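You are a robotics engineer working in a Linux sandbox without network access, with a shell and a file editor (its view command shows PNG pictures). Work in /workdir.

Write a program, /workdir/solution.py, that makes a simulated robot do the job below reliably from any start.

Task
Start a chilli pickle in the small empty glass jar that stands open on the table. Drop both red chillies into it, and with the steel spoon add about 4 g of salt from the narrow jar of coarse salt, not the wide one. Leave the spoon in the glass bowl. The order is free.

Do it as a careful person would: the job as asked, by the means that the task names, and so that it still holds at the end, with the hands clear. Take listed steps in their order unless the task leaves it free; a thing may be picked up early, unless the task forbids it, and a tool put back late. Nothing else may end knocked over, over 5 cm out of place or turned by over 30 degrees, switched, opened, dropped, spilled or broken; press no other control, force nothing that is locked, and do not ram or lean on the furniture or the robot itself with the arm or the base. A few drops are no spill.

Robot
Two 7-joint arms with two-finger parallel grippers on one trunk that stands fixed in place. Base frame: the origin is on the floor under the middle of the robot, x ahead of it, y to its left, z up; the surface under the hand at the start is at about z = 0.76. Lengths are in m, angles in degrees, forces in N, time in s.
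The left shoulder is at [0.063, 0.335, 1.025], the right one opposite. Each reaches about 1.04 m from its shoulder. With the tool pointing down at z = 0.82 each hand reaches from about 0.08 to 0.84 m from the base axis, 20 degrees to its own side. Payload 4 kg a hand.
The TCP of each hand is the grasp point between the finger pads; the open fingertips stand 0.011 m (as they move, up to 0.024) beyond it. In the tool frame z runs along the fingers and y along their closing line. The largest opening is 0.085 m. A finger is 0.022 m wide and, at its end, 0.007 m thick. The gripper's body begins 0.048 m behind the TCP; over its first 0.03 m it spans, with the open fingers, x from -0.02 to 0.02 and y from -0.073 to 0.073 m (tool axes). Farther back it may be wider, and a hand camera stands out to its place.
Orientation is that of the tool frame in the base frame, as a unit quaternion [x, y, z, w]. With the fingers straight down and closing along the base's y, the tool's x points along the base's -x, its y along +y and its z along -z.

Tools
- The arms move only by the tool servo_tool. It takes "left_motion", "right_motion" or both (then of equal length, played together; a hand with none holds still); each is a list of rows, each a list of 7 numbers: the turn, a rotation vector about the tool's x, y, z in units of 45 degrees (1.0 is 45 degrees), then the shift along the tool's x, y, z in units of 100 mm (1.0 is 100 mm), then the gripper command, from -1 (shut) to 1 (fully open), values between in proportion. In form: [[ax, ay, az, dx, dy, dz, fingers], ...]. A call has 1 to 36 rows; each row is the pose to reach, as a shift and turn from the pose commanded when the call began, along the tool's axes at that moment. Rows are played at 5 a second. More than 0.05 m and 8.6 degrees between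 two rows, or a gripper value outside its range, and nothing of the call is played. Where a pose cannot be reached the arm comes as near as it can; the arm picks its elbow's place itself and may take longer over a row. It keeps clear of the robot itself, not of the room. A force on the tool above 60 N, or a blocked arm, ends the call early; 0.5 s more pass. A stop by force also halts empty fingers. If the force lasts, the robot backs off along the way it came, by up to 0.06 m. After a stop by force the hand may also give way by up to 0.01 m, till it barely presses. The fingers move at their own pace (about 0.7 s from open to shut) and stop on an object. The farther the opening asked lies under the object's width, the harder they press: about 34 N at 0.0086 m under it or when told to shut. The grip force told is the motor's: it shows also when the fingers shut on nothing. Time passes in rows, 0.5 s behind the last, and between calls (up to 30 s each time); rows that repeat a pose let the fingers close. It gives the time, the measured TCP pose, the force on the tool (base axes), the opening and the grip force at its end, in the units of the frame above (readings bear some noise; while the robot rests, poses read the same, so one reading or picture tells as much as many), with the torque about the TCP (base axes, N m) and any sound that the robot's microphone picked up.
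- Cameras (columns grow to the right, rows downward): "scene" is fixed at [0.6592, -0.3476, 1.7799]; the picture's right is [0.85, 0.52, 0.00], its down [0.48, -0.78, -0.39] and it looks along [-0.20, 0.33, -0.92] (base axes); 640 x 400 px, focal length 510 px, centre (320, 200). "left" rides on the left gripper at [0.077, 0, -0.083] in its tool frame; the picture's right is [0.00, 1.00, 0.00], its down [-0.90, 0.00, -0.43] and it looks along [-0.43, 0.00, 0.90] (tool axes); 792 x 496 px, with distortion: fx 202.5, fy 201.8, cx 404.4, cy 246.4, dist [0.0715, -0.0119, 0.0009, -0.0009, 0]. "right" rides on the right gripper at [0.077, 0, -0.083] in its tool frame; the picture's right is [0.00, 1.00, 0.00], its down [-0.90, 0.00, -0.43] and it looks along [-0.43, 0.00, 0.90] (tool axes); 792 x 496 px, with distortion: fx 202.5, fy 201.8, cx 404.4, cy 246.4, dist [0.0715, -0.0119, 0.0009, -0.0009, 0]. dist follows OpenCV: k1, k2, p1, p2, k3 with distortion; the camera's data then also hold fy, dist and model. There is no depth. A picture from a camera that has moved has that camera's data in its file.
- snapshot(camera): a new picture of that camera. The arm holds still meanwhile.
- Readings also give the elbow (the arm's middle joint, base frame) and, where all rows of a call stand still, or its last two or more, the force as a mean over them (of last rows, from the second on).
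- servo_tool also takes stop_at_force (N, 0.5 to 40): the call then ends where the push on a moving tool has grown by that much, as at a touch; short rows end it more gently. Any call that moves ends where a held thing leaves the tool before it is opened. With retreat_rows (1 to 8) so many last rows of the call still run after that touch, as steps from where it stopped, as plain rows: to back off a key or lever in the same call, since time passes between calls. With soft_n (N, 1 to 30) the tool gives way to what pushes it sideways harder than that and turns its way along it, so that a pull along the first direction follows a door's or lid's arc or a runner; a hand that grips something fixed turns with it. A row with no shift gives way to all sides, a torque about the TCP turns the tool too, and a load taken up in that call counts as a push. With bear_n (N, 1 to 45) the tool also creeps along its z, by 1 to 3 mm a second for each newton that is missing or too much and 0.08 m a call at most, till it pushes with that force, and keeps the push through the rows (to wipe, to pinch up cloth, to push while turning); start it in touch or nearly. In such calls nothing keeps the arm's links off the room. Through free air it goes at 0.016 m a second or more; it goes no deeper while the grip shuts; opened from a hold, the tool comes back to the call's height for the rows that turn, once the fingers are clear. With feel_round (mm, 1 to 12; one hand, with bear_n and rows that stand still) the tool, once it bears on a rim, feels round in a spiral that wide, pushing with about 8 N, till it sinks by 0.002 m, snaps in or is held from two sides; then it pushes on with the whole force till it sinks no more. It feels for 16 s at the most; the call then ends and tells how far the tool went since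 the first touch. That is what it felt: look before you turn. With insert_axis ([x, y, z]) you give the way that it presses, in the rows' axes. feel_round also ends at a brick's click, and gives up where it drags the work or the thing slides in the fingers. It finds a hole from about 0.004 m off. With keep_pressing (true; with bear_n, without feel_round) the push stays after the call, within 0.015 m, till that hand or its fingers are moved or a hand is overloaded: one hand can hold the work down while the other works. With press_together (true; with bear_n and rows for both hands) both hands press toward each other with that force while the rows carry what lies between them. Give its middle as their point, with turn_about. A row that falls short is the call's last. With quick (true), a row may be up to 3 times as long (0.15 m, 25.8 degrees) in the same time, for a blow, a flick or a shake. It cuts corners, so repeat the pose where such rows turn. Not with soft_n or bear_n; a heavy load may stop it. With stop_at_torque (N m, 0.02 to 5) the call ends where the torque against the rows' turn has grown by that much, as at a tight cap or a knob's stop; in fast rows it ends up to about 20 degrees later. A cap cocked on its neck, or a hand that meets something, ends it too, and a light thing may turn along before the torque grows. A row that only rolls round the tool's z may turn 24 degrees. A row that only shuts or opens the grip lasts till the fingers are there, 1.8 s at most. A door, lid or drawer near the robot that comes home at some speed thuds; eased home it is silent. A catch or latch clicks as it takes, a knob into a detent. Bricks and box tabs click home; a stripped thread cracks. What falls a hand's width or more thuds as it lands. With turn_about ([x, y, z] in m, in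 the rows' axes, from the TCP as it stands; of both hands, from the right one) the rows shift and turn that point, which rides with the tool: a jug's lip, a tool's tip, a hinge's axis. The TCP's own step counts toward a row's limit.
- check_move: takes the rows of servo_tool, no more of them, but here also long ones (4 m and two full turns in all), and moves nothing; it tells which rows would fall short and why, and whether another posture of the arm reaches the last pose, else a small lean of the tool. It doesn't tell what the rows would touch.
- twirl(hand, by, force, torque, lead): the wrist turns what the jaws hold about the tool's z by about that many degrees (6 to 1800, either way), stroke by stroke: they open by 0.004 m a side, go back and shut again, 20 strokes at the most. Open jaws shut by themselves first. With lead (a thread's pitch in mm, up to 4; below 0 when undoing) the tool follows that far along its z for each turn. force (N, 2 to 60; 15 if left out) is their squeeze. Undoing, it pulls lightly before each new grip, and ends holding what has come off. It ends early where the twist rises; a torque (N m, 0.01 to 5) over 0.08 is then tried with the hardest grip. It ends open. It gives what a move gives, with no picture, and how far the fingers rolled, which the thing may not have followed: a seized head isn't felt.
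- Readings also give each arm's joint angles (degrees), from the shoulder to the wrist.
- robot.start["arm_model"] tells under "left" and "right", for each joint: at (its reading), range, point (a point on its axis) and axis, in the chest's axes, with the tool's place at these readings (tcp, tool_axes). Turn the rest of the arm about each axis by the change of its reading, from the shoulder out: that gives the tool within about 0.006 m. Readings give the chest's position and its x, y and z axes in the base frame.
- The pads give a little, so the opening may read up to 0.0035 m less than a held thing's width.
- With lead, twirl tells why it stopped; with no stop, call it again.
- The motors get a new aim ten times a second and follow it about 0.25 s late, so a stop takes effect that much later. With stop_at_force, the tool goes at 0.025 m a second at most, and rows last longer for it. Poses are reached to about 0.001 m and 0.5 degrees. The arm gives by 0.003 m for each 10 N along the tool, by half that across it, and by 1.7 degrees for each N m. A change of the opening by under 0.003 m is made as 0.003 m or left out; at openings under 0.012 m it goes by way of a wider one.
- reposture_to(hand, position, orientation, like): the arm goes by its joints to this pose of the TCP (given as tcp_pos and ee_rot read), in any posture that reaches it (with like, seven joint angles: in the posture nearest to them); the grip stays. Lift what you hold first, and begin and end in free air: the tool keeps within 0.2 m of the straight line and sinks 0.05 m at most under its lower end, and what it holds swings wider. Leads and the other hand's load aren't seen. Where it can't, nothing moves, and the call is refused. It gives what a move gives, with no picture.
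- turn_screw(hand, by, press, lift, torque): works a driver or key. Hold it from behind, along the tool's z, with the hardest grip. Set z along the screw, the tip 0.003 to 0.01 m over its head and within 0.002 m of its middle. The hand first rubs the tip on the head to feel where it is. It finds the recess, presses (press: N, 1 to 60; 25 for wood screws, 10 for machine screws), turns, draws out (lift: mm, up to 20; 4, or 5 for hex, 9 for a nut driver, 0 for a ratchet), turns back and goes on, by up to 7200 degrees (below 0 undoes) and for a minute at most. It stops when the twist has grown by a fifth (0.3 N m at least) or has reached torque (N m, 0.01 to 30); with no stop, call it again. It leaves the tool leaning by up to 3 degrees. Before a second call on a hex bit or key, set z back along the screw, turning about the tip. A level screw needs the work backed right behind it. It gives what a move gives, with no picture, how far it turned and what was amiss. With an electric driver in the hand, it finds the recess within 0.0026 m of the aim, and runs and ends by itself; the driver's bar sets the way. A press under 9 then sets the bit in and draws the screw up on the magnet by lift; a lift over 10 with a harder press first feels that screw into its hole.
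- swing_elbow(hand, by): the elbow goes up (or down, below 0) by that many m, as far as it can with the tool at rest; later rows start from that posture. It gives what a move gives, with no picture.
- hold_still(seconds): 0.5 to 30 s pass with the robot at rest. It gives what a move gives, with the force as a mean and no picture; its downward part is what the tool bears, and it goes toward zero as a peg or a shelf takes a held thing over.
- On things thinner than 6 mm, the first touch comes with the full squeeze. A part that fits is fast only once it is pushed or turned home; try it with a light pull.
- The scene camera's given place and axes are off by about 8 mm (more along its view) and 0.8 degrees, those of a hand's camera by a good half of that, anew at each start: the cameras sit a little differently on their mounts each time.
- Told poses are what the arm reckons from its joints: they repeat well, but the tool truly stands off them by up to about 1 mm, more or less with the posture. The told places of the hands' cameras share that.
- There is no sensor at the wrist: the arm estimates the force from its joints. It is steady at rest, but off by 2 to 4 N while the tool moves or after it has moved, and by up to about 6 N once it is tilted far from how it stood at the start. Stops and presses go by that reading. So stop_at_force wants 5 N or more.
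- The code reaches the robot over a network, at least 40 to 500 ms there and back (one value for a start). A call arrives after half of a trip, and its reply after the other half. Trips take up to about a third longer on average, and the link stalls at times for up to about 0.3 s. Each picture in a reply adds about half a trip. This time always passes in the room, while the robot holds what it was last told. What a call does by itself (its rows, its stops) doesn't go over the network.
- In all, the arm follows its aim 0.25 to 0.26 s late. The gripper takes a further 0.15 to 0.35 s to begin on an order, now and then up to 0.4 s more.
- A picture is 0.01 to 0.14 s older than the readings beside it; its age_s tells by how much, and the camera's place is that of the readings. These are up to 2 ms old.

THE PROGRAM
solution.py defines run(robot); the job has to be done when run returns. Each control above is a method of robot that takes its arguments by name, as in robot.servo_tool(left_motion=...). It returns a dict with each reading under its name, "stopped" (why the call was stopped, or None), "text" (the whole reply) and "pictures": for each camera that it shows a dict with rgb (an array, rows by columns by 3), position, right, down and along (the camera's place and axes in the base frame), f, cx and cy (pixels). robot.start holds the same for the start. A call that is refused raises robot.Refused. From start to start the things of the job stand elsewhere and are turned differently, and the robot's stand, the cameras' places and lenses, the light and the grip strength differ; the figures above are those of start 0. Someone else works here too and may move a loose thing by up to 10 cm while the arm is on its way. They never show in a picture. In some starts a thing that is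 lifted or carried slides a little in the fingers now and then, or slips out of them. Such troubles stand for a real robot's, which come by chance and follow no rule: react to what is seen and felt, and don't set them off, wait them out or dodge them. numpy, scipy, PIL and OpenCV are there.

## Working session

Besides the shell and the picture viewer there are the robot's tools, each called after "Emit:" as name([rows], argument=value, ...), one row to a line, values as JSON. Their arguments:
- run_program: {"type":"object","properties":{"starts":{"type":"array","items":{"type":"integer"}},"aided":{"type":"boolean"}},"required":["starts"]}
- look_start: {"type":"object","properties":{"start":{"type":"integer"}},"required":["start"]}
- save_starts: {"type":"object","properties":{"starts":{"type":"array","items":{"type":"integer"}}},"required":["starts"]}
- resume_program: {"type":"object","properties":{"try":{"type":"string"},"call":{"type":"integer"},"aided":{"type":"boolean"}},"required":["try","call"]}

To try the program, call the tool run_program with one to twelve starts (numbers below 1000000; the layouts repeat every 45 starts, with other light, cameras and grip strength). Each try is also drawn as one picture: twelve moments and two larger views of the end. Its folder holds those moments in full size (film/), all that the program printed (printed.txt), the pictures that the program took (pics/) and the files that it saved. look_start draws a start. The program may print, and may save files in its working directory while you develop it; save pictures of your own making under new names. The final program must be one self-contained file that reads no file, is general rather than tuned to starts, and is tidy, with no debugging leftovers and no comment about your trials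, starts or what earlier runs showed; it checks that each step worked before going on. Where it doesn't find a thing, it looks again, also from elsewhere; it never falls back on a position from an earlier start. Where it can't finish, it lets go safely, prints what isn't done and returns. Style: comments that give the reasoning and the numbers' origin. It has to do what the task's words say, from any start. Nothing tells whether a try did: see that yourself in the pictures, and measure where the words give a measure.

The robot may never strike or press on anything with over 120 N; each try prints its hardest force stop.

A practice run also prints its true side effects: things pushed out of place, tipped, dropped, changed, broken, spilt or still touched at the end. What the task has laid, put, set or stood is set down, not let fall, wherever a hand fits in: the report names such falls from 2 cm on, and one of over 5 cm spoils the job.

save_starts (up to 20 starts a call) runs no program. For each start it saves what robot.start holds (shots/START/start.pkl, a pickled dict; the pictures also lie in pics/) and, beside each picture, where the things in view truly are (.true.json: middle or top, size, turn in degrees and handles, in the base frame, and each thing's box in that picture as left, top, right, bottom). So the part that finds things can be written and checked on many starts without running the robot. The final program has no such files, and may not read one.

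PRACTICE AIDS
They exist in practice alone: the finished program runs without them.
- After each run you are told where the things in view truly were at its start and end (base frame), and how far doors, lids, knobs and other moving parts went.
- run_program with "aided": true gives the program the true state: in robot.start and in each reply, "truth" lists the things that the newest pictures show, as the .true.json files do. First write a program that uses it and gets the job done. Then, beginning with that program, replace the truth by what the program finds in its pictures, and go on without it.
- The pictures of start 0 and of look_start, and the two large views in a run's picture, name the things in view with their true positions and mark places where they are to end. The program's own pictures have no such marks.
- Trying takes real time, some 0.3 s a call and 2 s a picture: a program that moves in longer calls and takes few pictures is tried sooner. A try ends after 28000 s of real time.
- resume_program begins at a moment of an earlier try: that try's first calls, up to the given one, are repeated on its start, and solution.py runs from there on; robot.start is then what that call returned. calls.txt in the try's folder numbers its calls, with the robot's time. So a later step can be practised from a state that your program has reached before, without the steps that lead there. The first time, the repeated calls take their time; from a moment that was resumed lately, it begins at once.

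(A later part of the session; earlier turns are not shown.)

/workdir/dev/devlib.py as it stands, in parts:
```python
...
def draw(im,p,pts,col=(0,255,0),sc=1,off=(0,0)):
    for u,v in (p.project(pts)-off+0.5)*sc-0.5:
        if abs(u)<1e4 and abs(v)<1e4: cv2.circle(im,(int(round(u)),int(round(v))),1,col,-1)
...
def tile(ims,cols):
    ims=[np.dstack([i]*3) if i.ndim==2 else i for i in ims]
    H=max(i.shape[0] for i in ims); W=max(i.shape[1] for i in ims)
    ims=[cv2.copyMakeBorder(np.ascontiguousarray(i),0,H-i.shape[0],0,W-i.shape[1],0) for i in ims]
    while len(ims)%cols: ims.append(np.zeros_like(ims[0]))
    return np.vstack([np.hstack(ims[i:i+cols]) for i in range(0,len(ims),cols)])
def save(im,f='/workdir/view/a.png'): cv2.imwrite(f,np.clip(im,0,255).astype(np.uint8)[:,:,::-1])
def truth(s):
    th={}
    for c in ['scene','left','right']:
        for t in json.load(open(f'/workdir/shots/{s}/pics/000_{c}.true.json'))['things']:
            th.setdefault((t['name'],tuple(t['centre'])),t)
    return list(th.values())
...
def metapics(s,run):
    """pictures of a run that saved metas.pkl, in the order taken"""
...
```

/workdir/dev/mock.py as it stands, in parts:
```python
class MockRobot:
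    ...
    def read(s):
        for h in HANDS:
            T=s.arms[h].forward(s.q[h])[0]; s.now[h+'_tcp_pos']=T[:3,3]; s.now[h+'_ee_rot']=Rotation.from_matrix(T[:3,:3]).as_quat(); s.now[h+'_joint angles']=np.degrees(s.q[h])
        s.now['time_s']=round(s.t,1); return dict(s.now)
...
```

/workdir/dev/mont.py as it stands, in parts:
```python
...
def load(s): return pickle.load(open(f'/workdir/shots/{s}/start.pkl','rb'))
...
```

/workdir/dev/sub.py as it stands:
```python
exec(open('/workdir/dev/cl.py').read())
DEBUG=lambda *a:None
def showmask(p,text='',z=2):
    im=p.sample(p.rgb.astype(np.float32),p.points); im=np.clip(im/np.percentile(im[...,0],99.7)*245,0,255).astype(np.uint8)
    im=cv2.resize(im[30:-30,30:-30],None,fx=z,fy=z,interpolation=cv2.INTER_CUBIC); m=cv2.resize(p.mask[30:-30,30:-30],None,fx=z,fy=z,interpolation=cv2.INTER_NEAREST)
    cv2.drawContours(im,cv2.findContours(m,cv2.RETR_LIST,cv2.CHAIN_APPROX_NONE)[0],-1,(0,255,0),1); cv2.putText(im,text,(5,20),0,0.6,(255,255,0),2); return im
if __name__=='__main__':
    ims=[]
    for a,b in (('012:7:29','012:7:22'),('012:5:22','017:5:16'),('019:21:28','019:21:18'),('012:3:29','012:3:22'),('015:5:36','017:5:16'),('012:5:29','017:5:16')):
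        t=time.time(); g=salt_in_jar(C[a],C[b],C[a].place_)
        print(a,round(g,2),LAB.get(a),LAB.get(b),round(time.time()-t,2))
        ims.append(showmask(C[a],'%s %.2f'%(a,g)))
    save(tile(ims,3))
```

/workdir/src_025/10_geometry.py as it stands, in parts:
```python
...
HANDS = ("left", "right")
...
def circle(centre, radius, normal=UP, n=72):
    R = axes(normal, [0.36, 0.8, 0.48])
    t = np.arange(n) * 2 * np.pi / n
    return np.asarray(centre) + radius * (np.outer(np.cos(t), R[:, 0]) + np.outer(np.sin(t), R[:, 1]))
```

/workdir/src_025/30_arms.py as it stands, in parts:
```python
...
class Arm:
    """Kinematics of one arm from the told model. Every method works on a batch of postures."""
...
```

```bash
cd /workdir && grep -v "^      pic" runs/025_start18/log.txt | cut -c1-230 | grep -v -E "held spoon|held jar|camera in jar" | head -190
```

```text
salt jar [ 0.1219 -0.2713  0.8835] 0.21
glass bowl [0.7635 0.1381 0.8114] 0.56
empty jar [0.9964 0.129  0.878 ] 0.46
salt jar [1.0071 0.4807 0.8835] 0.35
glass bowl [0.7633 0.1381 0.8114] 0.56
empty jar [0.9954 0.1292 0.878 ] 0.56
   cand [ 0.619 -0.205  0.766] len 0.061 w 0.0125 str 2.83 score 3.18
   cand [0.627 0.449 0.766] len 0.047 w 0.0181 str 1.87 score 0.06
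   cand [ 0.835 -0.462  0.766] len 0.066 w 0.0163 str 2.49 score 2.74
   spoon [51.6414  6.6264  0.0586  0.0005] 0.5
STEP look over the table 42.0 None
   check empty jar [0.943  0.0768 0.878 ] [-0.0524 -0.0524  0.    ] -0.0 dip 56 [[0.942, 0.16, 0.82]]
   wider [0.9533 0.154  0.878 ] 0.73
   SOMEONE moved empty jar [-0.042  0.025  0.   ]
   check empty jar [0.9589 0.1584 0.878 ] [0.0057 0.0044 0.    ] 0.08 dip 69 [[0.927, 0.166, 0.82]]
   wider [0.9256 0.1622 0.878 ] 0.63
   check empty jar [0.9249 0.167  0.878 ] [-0.0007  0.0048  0.    ] 0.65 dip 78 [[0.923, 0.166, 0.82]]
   grains [[-16.0, -67.0], [17.0, 13.0]] [[0.936, 0.17, 0.82]]
   check empty jar [0.9366 0.1575 0.878 ] [ 0.0117 -0.0096  0.    ] 0.13 dip 84 [[0.943, 0.155, 0.819]]
   wider [0.943 0.156 0.878] 0.72
   check empty jar [0.9433 0.1553 0.878 ] [ 0.0003 -0.0007  0.    ] 0.73 dip 78 [[0.943, 0.155, 0.819]]
   check empty jar [0.945  0.1462 0.878 ] [ 0.0017 -0.0091  0.    ] 0.75 dip 88 [[0.948, 0.147, 0.82]]
   check empty jar [0.9477 0.1478 0.878 ] [0.0026 0.0016 0.    ] 0.78 dip 85 [[0.95, 0.149, 0.82]]
   close by [0.9591 0.1496 0.878 ] [0.0114 0.0018 0.    ] 0.72 [[0.958, 0.15, 0.819]]
   grasp left empty jar 0.0717 23.9 [-0.2, -2.3, 0.2] 85.3
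   close by [0.9618 0.1502 0.878 ] [0.0141 0.0023 0.    ] 0.67 [[0.962, 0.15, 0.82]]
   dab 0 [-6.  3.] left [] come [] [[0.948, 0.157, 0.836]]
   check empty jar [0.9475 0.1566 0.878 ] [-0.0007  0.0002  0.    ] 0.69 dip 85 [[0.948, 0.157, 0.819]]
   check empty jar [0.947  0.1567 0.878 ] [-0.0005  0.0001  0.    ] 0.71 dip 85 [[0.948, 0.157, 0.819]]
STEP stand the pickle jar on clean cloth 100.2 None
   check glass bowl [0.7639 0.1382 0.8114] [0.0006 0.0001 0.    ] 0.63 dip 88 [[0.764, 0.139, 0.787]]
   spoon [51.6149  4.515   0.0619  0.    ] 0.31
   grasp left spoon 0.0132 24.4 [-0.1, -0.4, 1.8] 109.5
   elbow left [-0.006 -0.055  0.018] [ -4.  63. -21.  33. -11.  80.  81.] (np.float64(0.000387880936781016), np.float64(0.26185413582950784)) 122.9
   check glass bowl [0.763  0.1382 0.8114] [-0.0008  0.      0.    ] 0.66 dip 89 [[0.764, 0.139, 0.787]]
   spoon [271.0498   5.4877   0.0576   0.0002] 0.46
   grasp left spoon 0.0132 23.7 [2.2, -2.0, 0.0] 128.2
   check glass bowl [0.7627 0.1372 0.8114] [-0.0003 -0.001   0.    ] 0.63 dip 83 [[0.763, 0.138, 0.787]]
   spoon [ 9.8769  3.3561  0.0663 -0.0001] 0.36
   grasp left spoon 0.0132 23.9 [0.7, -2.1, 2.4] 144.3
   check glass bowl [0.7626 0.1381 0.8114] [-0.0001  0.0009  0.    ] 0.6 dip 82 [[0.763, 0.138, 0.787]]
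   spoon [302.8655   4.5608   0.0571   0.    ] 0.45
   grasp left spoon 0.0129 23.8 [0.6, -3.8, 0.1] 160.2
   elbow right [-0.     0.083  0.044] [ -3.  77. -13.  37. -57.  76. 109.] (np.float64(0.0009964993243282022), np.float64(0.2090240673605987)) 176.7
   check glass bowl [0.7617 0.139  0.8114] [-0.0009  0.0009  0.    ] 0.66 dip 38 [[0.763, 0.138, 0.787]]
   spoon [264.8539   5.4147   0.0607   0.0005] 0.35
   grasp right spoon 0.0015 17.1 [0.4, -2.2, -0.8] 182.1
   elbow left [-0.003  0.146  0.051] [  6.  60.  15.  75. -34. -24.  12.] (np.float64(0.0006977280661881027), np.float64(0.26120953608323455)) 199.2
   check salt jar [1.008  0.4806 0.8835] [ 0.0009 -0.0001  0.    ] 0.63 dip 40 [[1.008, 0.481, 0.821]]
   check salt jar [1.0067 0.4804 0.8835] [-0.0012 -0.0002  0.    ] 0.57 dip 33 [[1.008, 0.481, 0.821]]
   grasp left salt jar 0.0741 24.2 [0.9, -1.8, 1.6] 204.7
   LATE left 0.0048 0.2 217.7
   set down True None [-0.06173628 -0.02528785  0.00250945] [1.1, -2.9, 4.7]
   LATE left 0.0047 0.2 225.3
   check salt jar [1.0063 0.4799 0.8835] [ 0.0003  0.0001 -0.0015] 0.78 dip 47 [[1.007, 0.48, 0.821]]
   check salt jar [1.0056 0.4788 0.8835] [-0.0007 -0.0011  0.    ] 0.65 dip 40 [[1.007, 0.48, 0.821]]
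   check salt jar [1.0061 0.4794 0.8835] [0.0005 0.0006 0.    ] 0.57 dip 33 [[1.007, 0.48, 0.821]]
   grasp left salt jar 0.0741 23.8 [0.6, -2.5, 1.0] 243.2
   stations [0.2 0.2 0.3 1.1 1.2 1.4] [0.7  0.1  1.03] 0
   BARRED right the right hand has no clear way to the place None
   BARRED right the right hand has no clear way to the place None
   LOAD False 0.08 265.7
   LOAD True 2.93 271.1
   scooped 0.072 heap 0.0662
   check empty jar [0.9491 0.1572 0.878 ] [0.0022 0.0005 0.    ] 0.67 dip 37 [[0.948, 0.157, 0.819]]
   check empty jar [0.9489 0.1563 0.878 ] [-0.0003 -0.0009  0.    ] 0.7 dip 37 [[0.948, 0.157, 0.819]]
   SALT load 2.93 spooned 2.93 total 2.93 285.1
   LATE left 0.0031 0.1 304.1
   set down True None [-0.06246527 -0.02542873  0.00079539] [1.8, -1.5, 5.0]
   LATE left 0.0032 0.1 312.7
   check salt jar [1.0062 0.4798 0.8835] [ 0.0008 -0.0004  0.0002] 0.76 dip 57 [[1.007, 0.48, 0.821]]
   check salt jar [1.0073 0.4799 0.8835] [0.0011 0.0001 0.    ] 0.58 dip 40 [[1.007, 0.48, 0.821]]
   check salt jar [1.0053 0.4793 0.8835] [-0.002  -0.0006  0.    ] 0.58 dip 33 [[1.007, 0.48, 0.821]]
   grasp left salt jar 0.0741 23.6 [-0.8, -1.6, 0.8] 323.4
   stations [0.2 0.2 0.2 0.8 1.4 1.5] [0.69 0.02 1.03] -7
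   LOAD False 0.09 340.1
   LOAD True 0.38 345.2
   scooped 0.068 heap 0.0674
   LOAD True 2.0 350.6
   scooped 0.0689 heap 0.0653
   LOAD False 0.08 355.7
   shed 48.949120822458184
   LOAD True 0.8 361.2
   scooped 0.0671 heap 0.0656
   elbow right [-0.011  0.052  0.02 ] [  10.   79.  -16.   49. -127.   59.   61.] (np.float64(0.00041906807737963805), np.float64(0.262124435167328)) 368.5
   check empty jar [0.9486 0.157  0.878 ] [-0.0003  0.0007  0.    ] 0.79 dip 31 [[0.948, 0.157, 0.819]]
   check empty jar [0.9489 0.1572 0.878 ] [0.0003 0.0003 0.    ] 0.74 dip 35 [[0.948, 0.157, 0.819]]
   SALT load 0.80 spooned 3.74 total 3.74 376.5
STEP add the salt 376.5 None
   elbow left [-0.006  0.094  0.021] [  5.  57.  16.  67. -57. -12.  38.] (np.float64(0.0007544635907339171), np.float64(0.22312332457737408)) 389.2
   set down True None [-0.06198716 -0.02445906  0.00085529] [0.6, -4.6, 3.1]
   check salt jar [1.0071 0.4811 0.8835] [ 0.0002  0.0008 -0.0002] 0.74 dip 47 [[1.007, 0.482, 0.821]]
STEP put the salt jar back 405.1 None
   elbow left [0.071 0.13  0.034] [ 64.  20.  36.  99.  14.  24. -35.] (np.float64(0.0015165750888103656), np.float64(0.19039686492919825)) 414.5
   check glass bowl [0.7623 0.1425 0.8114] [0.0005 0.0035 0.    ] 0.66 dip 37 [[0.762, 0.141, 0.787]]
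   check glass bowl [0.7616 0.1426 0.8114] [-0.0007  0.0002  0.    ] 0.67 dip 39 [[0.762, 0.141, 0.787]]
   spoon [243.811    0.7246   0.0595   0.0006] 0.43
STEP leave the spoon in the glass bowl 428.2 None
STEP keep the pickle jar still 428.2 None
   pinch plans [(np.float64(31.5), 'left'), (np.float64(13.3), 'right')]
   elbow right [ 0.014 -0.096  0.02 ] [ 23.  44.  20.  72. -15.  67.  36.] (np.float64(0.0012909597580587928), np.float64(0.1670822024613452)) 436.4
   cand [ 0.621 -0.203  0.766] len 0.069 w 0.0101 str 3.27 score 3.75
   pod [ 0.6195 -0.2053  0.7645] [array([ 0.6216, -0.2033,  0.7645])] (0.0, (1, 0, 0)) [[0.618, -0.205, 0.763], [0.835, -0.459, 0.764]]
   grasp right chilli 0.0093 23.7 [-1.2, 0.2, -1.4] 441.3
   check empty jar [0.9473 0.1576 0.878 ] [-0.0016  0.0004  0.    ] 0.71 dip 56 [[0.948, 0.157, 0.819]]
   check empty jar [0.9481 0.1571 0.878 ] [ 0.0009 -0.0005  0.    ] 0.65 dip 63 [[0.948, 0.157, 0.819]]
   check empty jar [0.9478 0.1573 0.878 ] [-0.0004  0.0001  0.    ] 0.72 dip 66 [[0.948, 0.157, 0.819]]
   dropped 0 473 [[0.948, 0.158, 0.797], [0.835, -0.459, 0.764]]
   pinch plans [(np.float64(25.4), 'right')]
   cand [ 0.834 -0.463  0.766] len 0.069 w 0.0134 str 2.97 score 3.33
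   pod [ 0.8353 -0.463   0.7645] [array([ 0.8341, -0.4641,  0.7645])] (7.5, (1, 15, 0)) [[0.948, 0.158, 0.797], [0.835, -0.459, 0.764], [1.021, -0.301, 0.763], [0.977, -0.257, 0.763]]
   grasp right chilli 0.0093 23.5 [-0.8, -0.3, 2.1] 469.9
   BARRED right the right hand did not get through stopped in row 11 (right hand): the held thing left the tool; the commanded pose is now the measured one
MISHAP the chilli slipped out of the right hand 480.1 None [array([0.521, 0.329, 1.051]), array([ 0.974, -0.134,  0.945])]
   cand [0.617 0.391 0.766] len 0.053 w 0.0130 str 1.83 score 1.59
   cand [0.616 0.45  0.766] len 0.051 w 0.0120 str 1.80 score -0.06
   cand [ 1.015 -0.169  0.766] len 0.073 w 0.0141 str 2.56 score 2.56
   pinch plans []
   pinch plans []
MISHAP 1 out of reach 496.4 None [array([0.781, 0.25 , 1.021]), array([ 0.68, -0.17,  1.02])]
   pinch plans []
   pinch plans []
MISHAP 1 out of reach 496.4 None [array([0.781, 0.25 , 1.021]), array([ 0.68, -0.17,  1.02])]
   pinch plans []
   pinch plans []
MISHAP 1 out of reach 496.4 None [array([0.781, 0.25 , 1.021]), array([ 0.68, -0.17,  1.02])]
STEP drop both red chillies in 496.4 1 out of reach
   check salt jar [1.0065 0.4804 0.8835] [-0.0006 -0.0007  0.    ] 0.78 dip 64 [[1.007, 0.482, 0.821]]
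   check salt jar [1.0068 0.4807 0.8835] [0.0002 0.0003 0.    ] 0.78 dip 65 [[1.007, 0.482, 0.821]]
   check salt jar [1.0065 0.4807 0.8835] [-0.0003  0.      0.    ] 0.77 dip 65 [[1.007, 0.482, 0.821]]
STEP leave the salt jar in its place 505.1 None
   check empty jar [0.9464 0.1567 0.878 ] [-0.0013 -0.0005  0.    ] 0.7 dip 65 [[0.948, 0.157, 0.819]]
   check empty jar [0.9474 0.1563 0.878 ] [ 0.001  -0.0005  0.    ] 0.74 dip 65 [[0.948, 0.157, 0.819]]
   check empty jar [0.9473 0.1562 0.878 ] [-0.     -0.0001  0.    ] 0.7 dip 65 [[0.948, 0.157, 0.819]]
STEP leave the pickle jar in its place 512.7 None
   pinch plans []
   pinch plans []
MISHAP 1 out of reach 512.7 None [array([0.822, 0.182, 1.031]), array([ 0.68 , -0.169,  1.02 ])]
   pinch plans []
   pinch plans []
MISHAP 1 out of reach 512.7 None [array([0.822, 0.182, 1.031]), array([ 0.68 , -0.169,  1.02 ])]
   pinch plans []
   pinch plans []
MISHAP 1 out of reach 512.7 None [array([0.822, 0.182, 1.031]), array([ 0.68 , -0.169,  1.02 ])]
STEP drop both red chillies in 512.7 1 out of reach
   check salt jar [1.0063 0.4821 0.8835] [-0.0002  0.0014  0.    ] 0.78 dip 65 [[1.007, 0.482, 0.821]]
   check salt jar [1.0062 0.4803 0.8835] [-0.0001 -0.0018  0.    ] 0.77 dip 64 [[1.007, 0.482, 0.821]]
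   check salt jar [1.0065 0.4808 0.8835] [0.0003 0.0005 0.    ] 0.78 dip 65 [[1.007, 0.482, 0.821]]
STEP leave the salt jar in its place 520.8 None
   check empty jar [0.9474 0.1565 0.878 ] [0.0001 0.0003 0.    ] 0.67 dip 64 [[0.948, 0.157, 0.819]]
   check empty jar [0.9474 0.1566 0.878 ] [0.     0.0001 0.    ] 0.71 dip 64 [[0.948, 0.157, 0.819]]
   check empty jar [0.9472 0.1567 0.878 ] [-0.0003  0.0001  0.    ] 0.71 dip 64 [[0.948, 0.157, 0.819]]
STEP leave the pickle jar in its place 529.0 None
STEP clear the hands 529.0 None
```

```bash
cd /workdir && awk '$1>460 && $1<484' runs/025_start18/moves.txt | cut -c1-330; grep -l "slipped out" runs/*/printed.txt | while read f; do echo $f: $(grep -c "slipped out" $f) $(grep "slipped out" $f | sort -u | cut -c1-80); done
```

```text
463.6 servo_tool ['reach', 'go_best', 'pick_chilli'] ('right', 16, [0.8085, -0.4679, 0.8948], [-8, 63, 21, 33, -27, 73, 32], 0.0363, [-0.3, 1.3, -1.0]) None ["right joints allow a turn about the tool's z of: [210.0, -150.0]"]
465.3 servo_tool ['pick_chilli', 'add_chillies', 'insist'] ('right', 4, [0.8291, -0.4652, 0.8096], [-8, 71, 20, 30, -27, 68, 31], 0.0363, [-1.2, 0.1, 0.3]) None ["right joints allow a turn about the tool's z of: [210.0, -150.0]"]
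467.7 servo_tool ['pick_chilli', 'add_chillies', 'insist'] ('right', 5, [0.8336, -0.4652, 0.7861], [-8, 73, 20, 29, -27, 67, 31], 0.0363, [-0.4, -0.8, -0.9]) None ["right joints allow a turn about the tool's z of: [210.0, -150.0]"]
469.9 servo_tool ['fingers', 'grasp', 'pick_chilli'] ('right', 1, [0.8342, -0.4645, 0.7877], [-8, 73, 20, 29, -27, 67, 31], 0.0093, [-0.8, -0.3, 2.1]) None ["right joints allow a turn about the tool's z of: [210.0, -150.0]"]
471.9 servo_tool ['pick_chilli', 'add_chillies', 'insist'] ('right', 7, [0.8187, -0.4674, 0.9141], [-9, 65, 20, 23, -25, 80, 28], 0.0093, [0.6, -0.6, -1.5]) None ["right joints allow a turn about the tool's z of: [210.0, -150.0]"]
474.0 servo_tool ['rise', 'drop_chilli', 'add_chillies'] ('right', 3, [0.7899, -0.4623, 0.9605], [-7, 57, 23, 33, -27, 79, 31], 0.0093, [0.0, -1.5, 0.4]) None ["right joints allow a turn about the tool's z of: [210.0, -150.0]"]
477.0 servo_tool ['reach', 'go_best', 'come_to'] ('right', 16, [0.9746, -0.1335, 0.945], [19, 63, 15, 50, -25, 8, 21], 0.0, [0.2, -0.1, 0.1]) stopped in row 11 (right hand): the held thing left the tool; the commanded pose is now the measured one ["right joints allow a turn about the tool's z of: [230.0, -220.0]", 'heard: thud',
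478.6 hold_still ['feel', 'go_best', 'come_to'] ('left', 0, [0.5214, 0.3292, 1.0507], [29, -2, 29, 122, 4, 20, -3], 0.0852, [0.4, -0.5, 0.9]) ('right', 0, [0.9745, -0.1336, 0.9452], [18, 63, 14, 50, -25, 8, 22], 0.0, [-0.2, -1.0, -1.1]) None []
480.1 servo_tool ['fingers', 'release', 'feel'] ('right', 1, [0.9744, -0.1336, 0.9452], [18, 63, 14, 50, -25, 8, 22], 0.0288, [-0.2, -1.0, -1.1]) None ["right joints allow a turn about the tool's z of: [230.0, -220.0]"]
480.9 servo_tool ['rise', 'search_chillies', 'add_chillies'] ('right', 1, [0.9743, -0.1339, 0.9584], [19, 62, 15, 49, -25, 10, 21], 0.0288, [0.0, -1.7, -0.1]) None ["right joints allow a turn about the tool's z of: [220.0, -220.0]"]
runs/012_start8/printed.txt: 2 raise Slipped("the %s slipped out of the %s hand" % (name, h)) <run_path>.Slipped: the spoon slipped out of the right hand
runs/015_start11/printed.txt: 1 the spoon slipped out of the right hand
runs/015_start12/printed.txt: 1 the spoon slipped out of the right hand
runs/015_start5/printed.txt: 3 the spoon slipped out of the right hand
runs/015_start8/printed.txt: 1 the spoon slipped out of the left hand
runs/016_start5/printed.txt: 1 the spoon slipped out of the left hand
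runs/017_start12/printed.txt: 1 the spoon slipped out of the left hand
runs/021_start18/printed.txt: 2 Trying again: the salt jar slipped out of the left hand. Trying again: the spoon slipped out of the left hand.
runs/024_start20/printed.txt: 1 Trying again: the empty jar slipped out of the left hand.
runs/024_start4/printed.txt: 1 Trying again: the empty jar slipped out of the left hand.
runs/025_start18/printed.txt: 1 Trying again: the chilli slipped out of the right hand.
```

```bash
cd /workdir && cat > /tmp/v1.py <<'E'
exec(open('/workdir/dev/devlib.py').read())
P=metapics(21,'025'); Q=[p for p in P if p.tag in('dropped','pod')]
print([(p.k,p.tag) for p in Q])
ims=[]
for p in [Q[1],Q[-1]]:
    im=p.rgb.copy(); draw(im,p,circle((0.696,-0.299,0.766),0.04,n=24)); ims.append(im)
save(tile(ims,2))
E
python3 /tmp/v1.py
```

```text
[(34, 'pod'), (37, 'dropped'), (38, 'pod'), (41, 'dropped'), (42, 'pod')]
```

View /workdir/view/a.png

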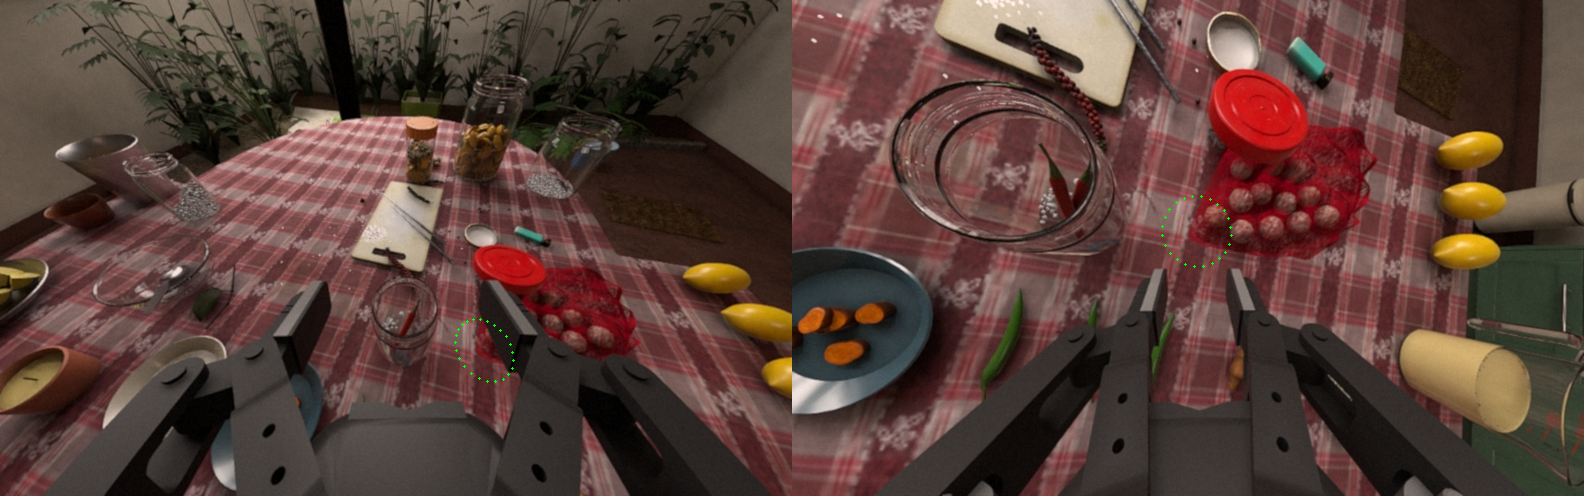

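```bash
cd /workdir && cat > /tmp/v2.py <<'E'
exec(open('/workdir/dev/devlib.py').read())
for s in (16,25,18):
    st=pickle.load(open(f'/workdir/shots/{s}/start.pkl','rb')); sh=[Arm(st,h).shoulder for h in HANDS]
    print(s,st['chest position'],np.round(sh,3).tolist())
    for t in truth(s):
        if t['name'] in('chilli','empty jar','salt jar','glass bowl','spoon'): print('  ',t['name'],t['centre'],t['yaw'],t.get('colour'),[round(float(np.linalg.norm((np.array(t['centre'])-x)[:2])),3) for x in sh])
ims=[cv2.imread(f'/workdir/shots/{s}/pics/000_scene.png')[:,:,::-1] for s in(16,25,18,0)]
save(tile(ims,2))
E
python3 /tmp/v2.py
```

```text
16 [-0.0, 0.0002, 1.0248] [[0.062, 0.335, 1.025], [0.057, -0.334, 1.025]]
   chilli [0.981, -0.609, 0.763] 102.0 None [1.318, 0.964]
   empty jar [0.999, -0.22, 0.819] 1.0 None [1.089, 0.949]
   chilli [1.193, -0.643, 0.764] 99.0 None [1.495, 1.178]
   spoon [0.84, -0.217, 0.8] 103.0 None [0.954, 0.792]
   salt jar [0.982, 0.174, 0.821] 164.0 None [0.934, 1.056]
   glass bowl [0.842, -0.262, 0.787] 0.0 None [0.982, 0.789]
25 [0.0001, -0.0002, 1.0249] [[0.062, 0.335, 1.025], [0.056, -0.334, 1.025]]
   chilli [1.16, -0.54, 0.763] 140.0 None [1.403, 1.123]
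   empty jar [0.992, -0.015, 0.819] -85.0 None [0.993, 0.989]
   chilli [1.377, -0.496, 0.764] -66.0 None [1.555, 1.331]
   spoon [0.84, -0.117, 0.8] 103.0 None [0.899, 0.813]
   salt jar [0.87, 0.256, 0.821] 0.0 None [0.811, 1.005]
   glass bowl [0.842, -0.162, 0.787] 0.0 None [0.924, 0.804]
18 [-0.0, 0.0001, 1.0247] [[0.058, 0.335, 1.025], [0.063, -0.334, 1.025]]
   chilli [0.618, -0.205, 0.763] -62.0 None [0.778, 0.57]
   empty jar [0.996, 0.13, 0.819] -10.0 None [0.96, 1.042]
   chilli [0.835, -0.459, 0.764] 97.0 None [1.111, 0.782]
   spoon [0.794, 0.172, 0.8] 58.0 None [0.754, 0.889]
   salt jar [1.008, 0.481, 0.821] 98.0 None [0.961, 1.248]
   glass bowl [0.764, 0.139, 0.787] -45.0 None [0.733, 0.846]
```

View /workdir/view/a.png

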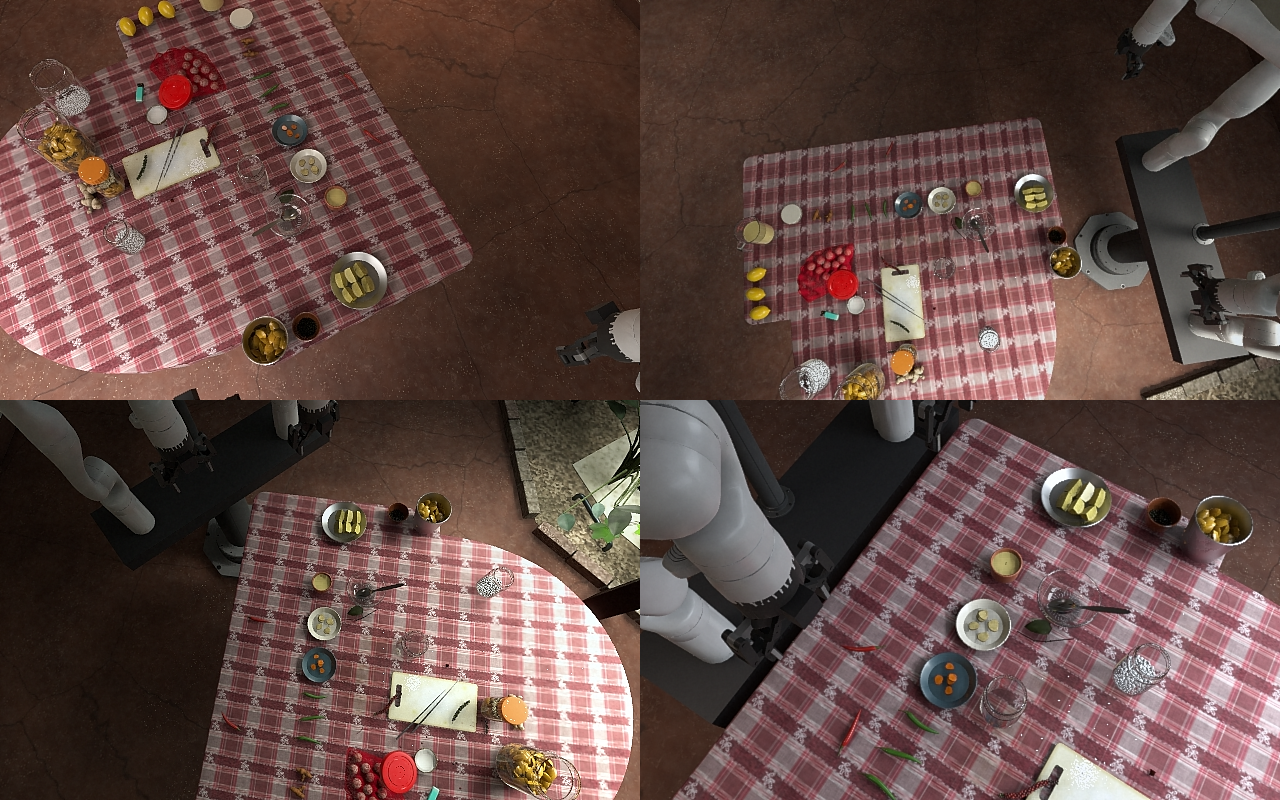

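```bash
cd /workdir && for s in 4 20 23 29 28 5 21; do echo "== $s"; grep -E "SALT|counted|MISHAP|SOMEONE|dab |STEP|REFUSED|BARRED|grains" runs/025_start$s/log.txt | cut -c1-170 | head -44; done; cat dev/cnt.py
```

```text
== 4
STEP look over the table 17.3 None
   grains [[48.0, 42.0], [52.0, -10.0], [75.0, -8.0]] [[0.664, 0.085, 0.819]]
   dab 0 [0. 0.] left [] come [[-1.0, -6.0]] [[0.662, 0.085, 0.835]]
   dab 1 [0. 0.] left [[-1.0, -6.0]] come [[-7.0, 22.0]] [[0.663, 0.086, 0.835]]
   dab 2 [  3. -24.] left [] come [] [[0.665, 0.061, 0.835]]
STEP stand the pickle jar on clean cloth 80.7 None
   counted 3.80 trust 0.85
   SALT load 3.83 spooned 3.83 total 3.80 197.0
STEP add the salt 197.0 None
STEP put the salt jar back 229.8 None
   REFUSED reposture right [ -4.  43.  11. 102. -94.  90.  55.] [ 40.  29. -10. 106. -22. -21. -66.]
   REFUSED reposture right [ -4.  43.  11. 102. -94.  90.  55.] [ 47.  33. -20.  99. -68. -41. -32.]
   REFUSED reposture right [ -4.  43.  11. 102. -94.  90.  55.] [ 40.  29. -10. 106. -22. -21. -66.]
   REFUSED reposture right [ -4.  43.  11. 102. -94.  90.  55.] [ 47.  33. -20.  99. -68. -41. -32.]
   BARRED right the right arm cannot change its posture None
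MISHAP the right arm cannot change its posture 242.2 None [array([0.52 , 0.329, 1.049]), array([ 0.599, -0.118,  1.05 ])]
   REFUSED reposture right [ -4.  42.  10. 106. -97.  89.  57.] [ 41.  28. -10. 106. -27. -23. -62.]
   REFUSED reposture right [ -3.  42.  11. 106. -97.  89.  57.] [ 46.  34. -23.  99. -70. -44. -30.]
STEP leave the spoon in the glass bowl 269.1 None
STEP keep the pickle jar still 269.1 None
STEP drop both red chillies in 341.3 None
STEP leave the salt jar in its place 351.2 None
STEP leave the pickle jar in its place 361.4 None
STEP clear the hands 361.4 None
== 20
STEP look over the table 16.4 None
   grains [[-65.0, -24.0], [-63.0, 6.0], [-43.0, 8.0], [-41.0, 8.0], [-37.0, -2.0], [20.0, -6.0], [22.0, 52.0], [44.0, -5.0], [46.0, -56.0]] [[0.832, 0.019, 0.819]]
   dab 0 [  0. -15.] left [[5.0, 22.0], [32.0, 23.0]] come [[29.0, 26.0]] [[0.832, 0.004, 0.836]]
   dab 1 [ -6. -21.] left [] come [] [[0.825, -0.001, 0.835]]
STEP stand the pickle jar on clean cloth 68.1 None
   counted 4.83 trust 0.85
   SALT load 3.45 spooned 3.45 total 4.62 165.5
STEP add the salt 165.5 None
STEP put the salt jar back 191.5 None
STEP leave the spoon in the glass bowl 210.4 None
STEP keep the pickle jar still 210.4 None
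STEP drop both red chillies in 265.2 None
STEP leave the salt jar in its place 272.4 None
STEP leave the pickle jar in its place 285.4 None
STEP clear the hands 285.4 None
== 23
STEP look over the table 17.7 None
   grains [[-74.0, -34.0], [-73.0, -4.0], [-52.0, -1.0], [-45.0, -12.0], [11.0, -16.0], [12.0, 39.0], [29.0, 3.0], [36.0, -66.0], [54.0, -64.0], [86.0, 6.0]] [[0.792, -0.
   dab 0 [ 3. -9.] left [[-38.0, -3.0], [-22.0, -24.0], [37.0, -7.0]] come [[-0.0, -3.0], [10.0, 37.0], [27.0, 22.0]] [[0.795, -0.03, 0.836]]
   dab 1 [  0. -24.] left [[3.0, 13.0]] come [[10.0, 1.0]] [[0.793, -0.045, 0.836]]
   dab 2 [  0. -24.] left [[10.0, 1.0]] come [[6.0, -1.0]] [[0.792, -0.045, 0.836]]
   dab 3 [  0. -24.] left [[7.0, -0.0]] come [[16.0, -5.0]] [[0.792, -0.045, 0.836]]
   dab 4 [  0. -24.] left [[16.0, -5.0]] come [[-11.0, 3.0]] [[0.792, -0.046, 0.836]]
   dab 5 [  0. -24.] left [[-11.0, 3.0]] come [[-6.0, 4.0]] [[0.793, -0.045, 0.836]]
   dab 6 [  0. -24.] left [[-6.0, 4.0]] come [[19.0, -13.0]] [[0.793, -0.045, 0.836]]
   dab 7 [  0. -24.] left [[19.0, -13.0]] come [[-18.0, 9.0]] [[0.793, -0.046, 0.836]]
   dab 8 [  0. -24.] left [[-18.0, 10.0]] come [[35.0, -19.0]] [[0.793, -0.045, 0.836]]
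   dab 9 [ -6. -18.] left [] come [] [[0.787, -0.039, 0.835]]
STEP stand the pickle jar on clean cloth 124.9 None
   counted 4.42 trust 0.85
   SALT load 3.44 spooned 3.44 total 4.27 251.9
STEP add the salt 251.9 None
STEP put the salt jar back 282.9 None
STEP leave the spoon in the glass bowl 306.6 None
STEP keep the pickle jar still 306.6 None
STEP drop both red chillies in 386.1 None
STEP leave the salt jar in its place 396.1 None
STEP leave the pickle jar in its place 404.9 None
STEP clear the hands 404.9 None
== 29
STEP look over the table 16.2 None
   grains [[-70.0, 30.0], [-66.0, -53.0], [-64.0, -23.0], [-42.0, -20.0], [-39.0, -32.0], [-39.0, -33.0], [-37.0, -30.0], [13.0, 83.0], [22.0, 23.0], [36.0, -15.0], [44.0
   dab 0 [-6. 12.] left [[13.0, -8.0]] come [[-10.0, -9.0]] [[0.776, 0.06, 0.835]]
   dab 1 [21. 33.] left [] come [] [[0.804, 0.081, 0.835]]
STEP stand the pickle jar on clean cloth 67.7 None
   counted 3.56 trust 0.85
   SALT load 3.09 spooned 3.09 total 3.49 171.8
   counted 3.63 trust 0.85
   SALT load 0.17 spooned 3.27 total 3.63 200.9
STEP add the salt 200.9 None
STEP put the salt jar back 227.0 None
STEP leave the spoon in the glass bowl 246.0 None
STEP keep the pickle jar still 246.0 None
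STEP drop both red chillies in 304.7 None
STEP leave the salt jar in its place 312.2 None
STEP leave the pickle jar in its place 319.2 None
STEP clear the hands 319.2 None
== 28
STEP look over the table 17.5 None
   grains [[27.0, 57.0], [45.0, -61.0], [73.0, 5.0], [75.0, 35.0]] [[0.644, -0.06, 0.819]]
   dab 0 [ 0. -0.] left [] come [] [[0.644, -0.06, 0.836]]
STEP stand the pickle jar on clean cloth 65.7 None
   counted 2.44 trust 0.85
   SALT load 2.87 spooned 2.87 total 2.50 168.1
   counted 3.37 trust 0.85
   SALT load 1.29 spooned 4.16 total 3.43 210.0
   counted 3.58 trust 0.85
   SALT load 0.42 spooned 4.58 total 3.62 240.9
STEP add the salt 240.9 None
STEP put the salt jar back 269.8 None
STEP leave the spoon in the glass bowl 287.9 None
STEP keep the pickle jar still 287.9 None
STEP drop both red chillies in 349.6 None
STEP leave the salt jar in its place 358.4 None
STEP leave the pickle jar in its place 367.7 None
STEP clear the hands 367.7 None
== 5
STEP look over the table 16.4 None
   grains [[-80.0, 1.0], [-74.0, -10.0], [-20.0, 61.0], [-18.0, -15.0], [-15.0, 41.0], [1.0, 5.0], [8.0, -64.0], [9.0, -13.0], [25.0, -62.0], [56.0, 8.0]] [[0.87, -0.073,
   dab 0 [ 0. -3.] left [[-34.0, -10.0], [7.0, -35.0]] come [[-7.0, 1.0], [-5.0, -12.0], [29.0, 22.0]] [[0.87, -0.077, 0.835]]
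   dab 1 [-9. -9.] left [[2.0, 7.0], [4.0, -5.0]] come [[-13.0, 21.0], [-10.0, -15.0]] [[0.861, -0.083, 0.837]]
   dab 2 [-9. -9.] left [[-13.0, 21.0], [-10.0, -14.0]] come [[-38.0, -13.0], [-25.0, 14.0]] [[0.862, -0.083, 0.836]]
   dab 3 [ 12. -12.] left [[16.0, 32.0]] come [[8.0, 25.0]] [[0.882, -0.086, 0.835]]
   dab 4 [ 12. -12.] left [[8.0, 25.0]] come [[4.0, 9.0]] [[0.882, -0.086, 0.835]]
   dab 5 [ 12. -12.] left [[4.0, 9.0]] come [[-2.0, -5.0]] [[0.882, -0.086, 0.836]]
   dab 6 [ 12. -12.] left [[-2.0, -5.0]] come [[8.0, 20.0]] [[0.882, -0.085, 0.836]]
   dab 7 [ 12. -12.] left [[8.0, 20.0]] come [[3.0, 8.0]] [[0.882, -0.086, 0.835]]
   dab 8 [ 12. -12.] left [[3.0, 8.0]] come [] [[0.883, -0.086, 0.836]]
   dab 9 [ 12. -12.] left [] come [[-1.0, 5.0]] [[0.882, -0.085, 0.835]]
   dab 10 [ 12. -12.] left [[-1.0, 4.0], [10.0, -39.0]] come [[-4.0, -7.0]] [[0.882, -0.086, 0.834]]
   dab 11 [ 12. -12.] left [[-28.0, 31.0], [-27.0, 31.0], [-4.0, -7.0], [3.0, -45.0], [7.0, 39.0], [10.0, -39.0], [26.0, 29.0], [32.0, -23.0], [35.0, 16.0]] come [[-39.0,
   dab 12 [33.  9.] left [[14.0, 34.0], [23.0, 28.0], [25.0, -1.0], [26.0, 27.0], [27.0, 25.0]] come [[-3.0, 6.0], [32.0, 45.0], [39.0, 39.0], [42.0, 35.0], [47.0, 27.0]]
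   dab 13 [33.  9.] left [[-3.0, 6.0], [41.0, -20.0]] come [[1.0, -10.0], [23.0, 27.0], [38.0, -15.0], [46.0, 26.0], [55.0, 0.0], [55.0, -3.0]] [[0.903, -0.066, 0.822]]
   dab 0 [21.  0.] left [[-21.0, 32.0], [-16.0, -14.0]] come [[-38.0, -5.0], [11.0, -39.0]] [[0.892, -0.074, 0.835]]
   dab 1 [27. 12.] left [] come [[31.0, 26.0]] [[0.899, -0.061, 0.836]]
   dab 2 [21.  9.] left [] come [] [[0.893, -0.064, 0.835]]
STEP stand the pickle jar on clean cloth 192.2 None
   SOMEONE moved empty jar [0.02 0.06 0.  ]
   counted 3.85 trust 0.85
   SALT load 3.27 spooned 3.27 total 3.76 317.7
STEP add the salt 317.7 None
STEP put the salt jar back 348.0 None
STEP leave the spoon in the glass bowl 369.3 None
STEP keep the pickle jar still 369.3 None
STEP drop both red chillies in 428.0 None
STEP leave the salt jar in its place 436.2 None
STEP leave the pickle jar in its place 448.3 None
STEP clear the hands 448.3 None
== 21
STEP look over the table 16.7 None
   grains [[-76.0, -29.0]] [[0.684, -0.184, 0.819]]
STEP stand the pickle jar on clean cloth 44.9 None
   counted 3.78 trust 0.85
   SALT load 3.70 spooned 3.70 total 3.77 155.6
STEP add the salt 155.6 None
STEP put the salt jar back 181.9 None
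STEP leave the spoon in the glass bowl 203.8 None
STEP keep the pickle jar still 203.8 None
MISHAP no further red chilli is to be seen 292.9 None [array([0.55, 0.1 , 1.06]), array([ 0.55, -0.1 ,  1.06])]
MISHAP no further red chilli is to be seen 324.1 None [array([0.55, 0.1 , 1.06]), array([ 0.55, -0.1 ,  1.06])]
MISHAP no further red chilli is to be seen 353.6 None [array([0.55 , 0.101, 1.06 ]), array([ 0.55, -0.1 ,  1.06])]
STEP drop both red chillies in 353.6 no further red chilli is to be seen
STEP leave the salt jar in its place 363.2 None
STEP leave the pickle jar in its place 371.0 None
MISHAP no further red chilli is to be seen 401.1 None [array([0.55 , 0.101, 1.06 ]), array([ 0.551, -0.1  ,  1.06 ])]
MISHAP no further red chilli is to be seen 433.9 None [array([0.551, 0.101, 1.059]), array([ 0.55 , -0.1  ,  1.061])]
MISHAP no further red chilli is to be seen 466.6 None [array([0.55 , 0.101, 1.059]), array([ 0.55 , -0.099,  1.06 ])]
STEP drop both red chillies in 466.6 no further red chilli is to be seen
STEP leave the salt jar in its place 476.5 None
STEP leave the pickle jar in its place 484.9 None
STEP clear the hands 484.9 None
# cnt.py COLS run:start ... : count pictures with the program's mask (left: plain, right: outlined)
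exec(open('/workdir/dev/sub.py').read().split("if __name__")[0])
cols=int(sys.argv[1]); ims=[]; Z=float(os.environ.get('Z',2))
for a in sys.argv[2:]:
    run,s,*only=a.split(':'); P=[p for p in metapics(int(s),run) if p.tag=='count']
    bare=None
    for p in P:
        place,score=find_vessel([p],'empty jar',p.m['places']['empty jar'],0.04)
        if np.linalg.norm((p.eye-place)[:2])>0.022 or score<0.35: continue
        if bare is None: bare,stood=p,place; continue
        if only and (str(p.k) not in only) and not (only==['last'] and p is P[-1]): continue
        g=salt_in_jar(p,bare,place); t='%s:%s:%d %.2f moved %.0f'%(run,s,p.k,g,1000*np.linalg.norm(place-stood)); print(t)
        if os.environ.get('PLAIN'): p.mask=p.mask*0
        ims.append(showmask(p,t,Z))
save(tile(ims,cols))
```

```bash
cd /workdir && PLAIN=1 Z=2 python3 dev/cnt.py 3 025:4:last 025:20:last 025:23:last 025:29:last 025:28:last 025:5:last
```

```text
025:4:35 3.80 moved 0
025:20:33 4.83 moved 0
025:23:50 4.42 moved 0
025:29:40 3.63 moved 0
025:28:47 3.58 moved 0
025:5:81 3.85 moved 0
```

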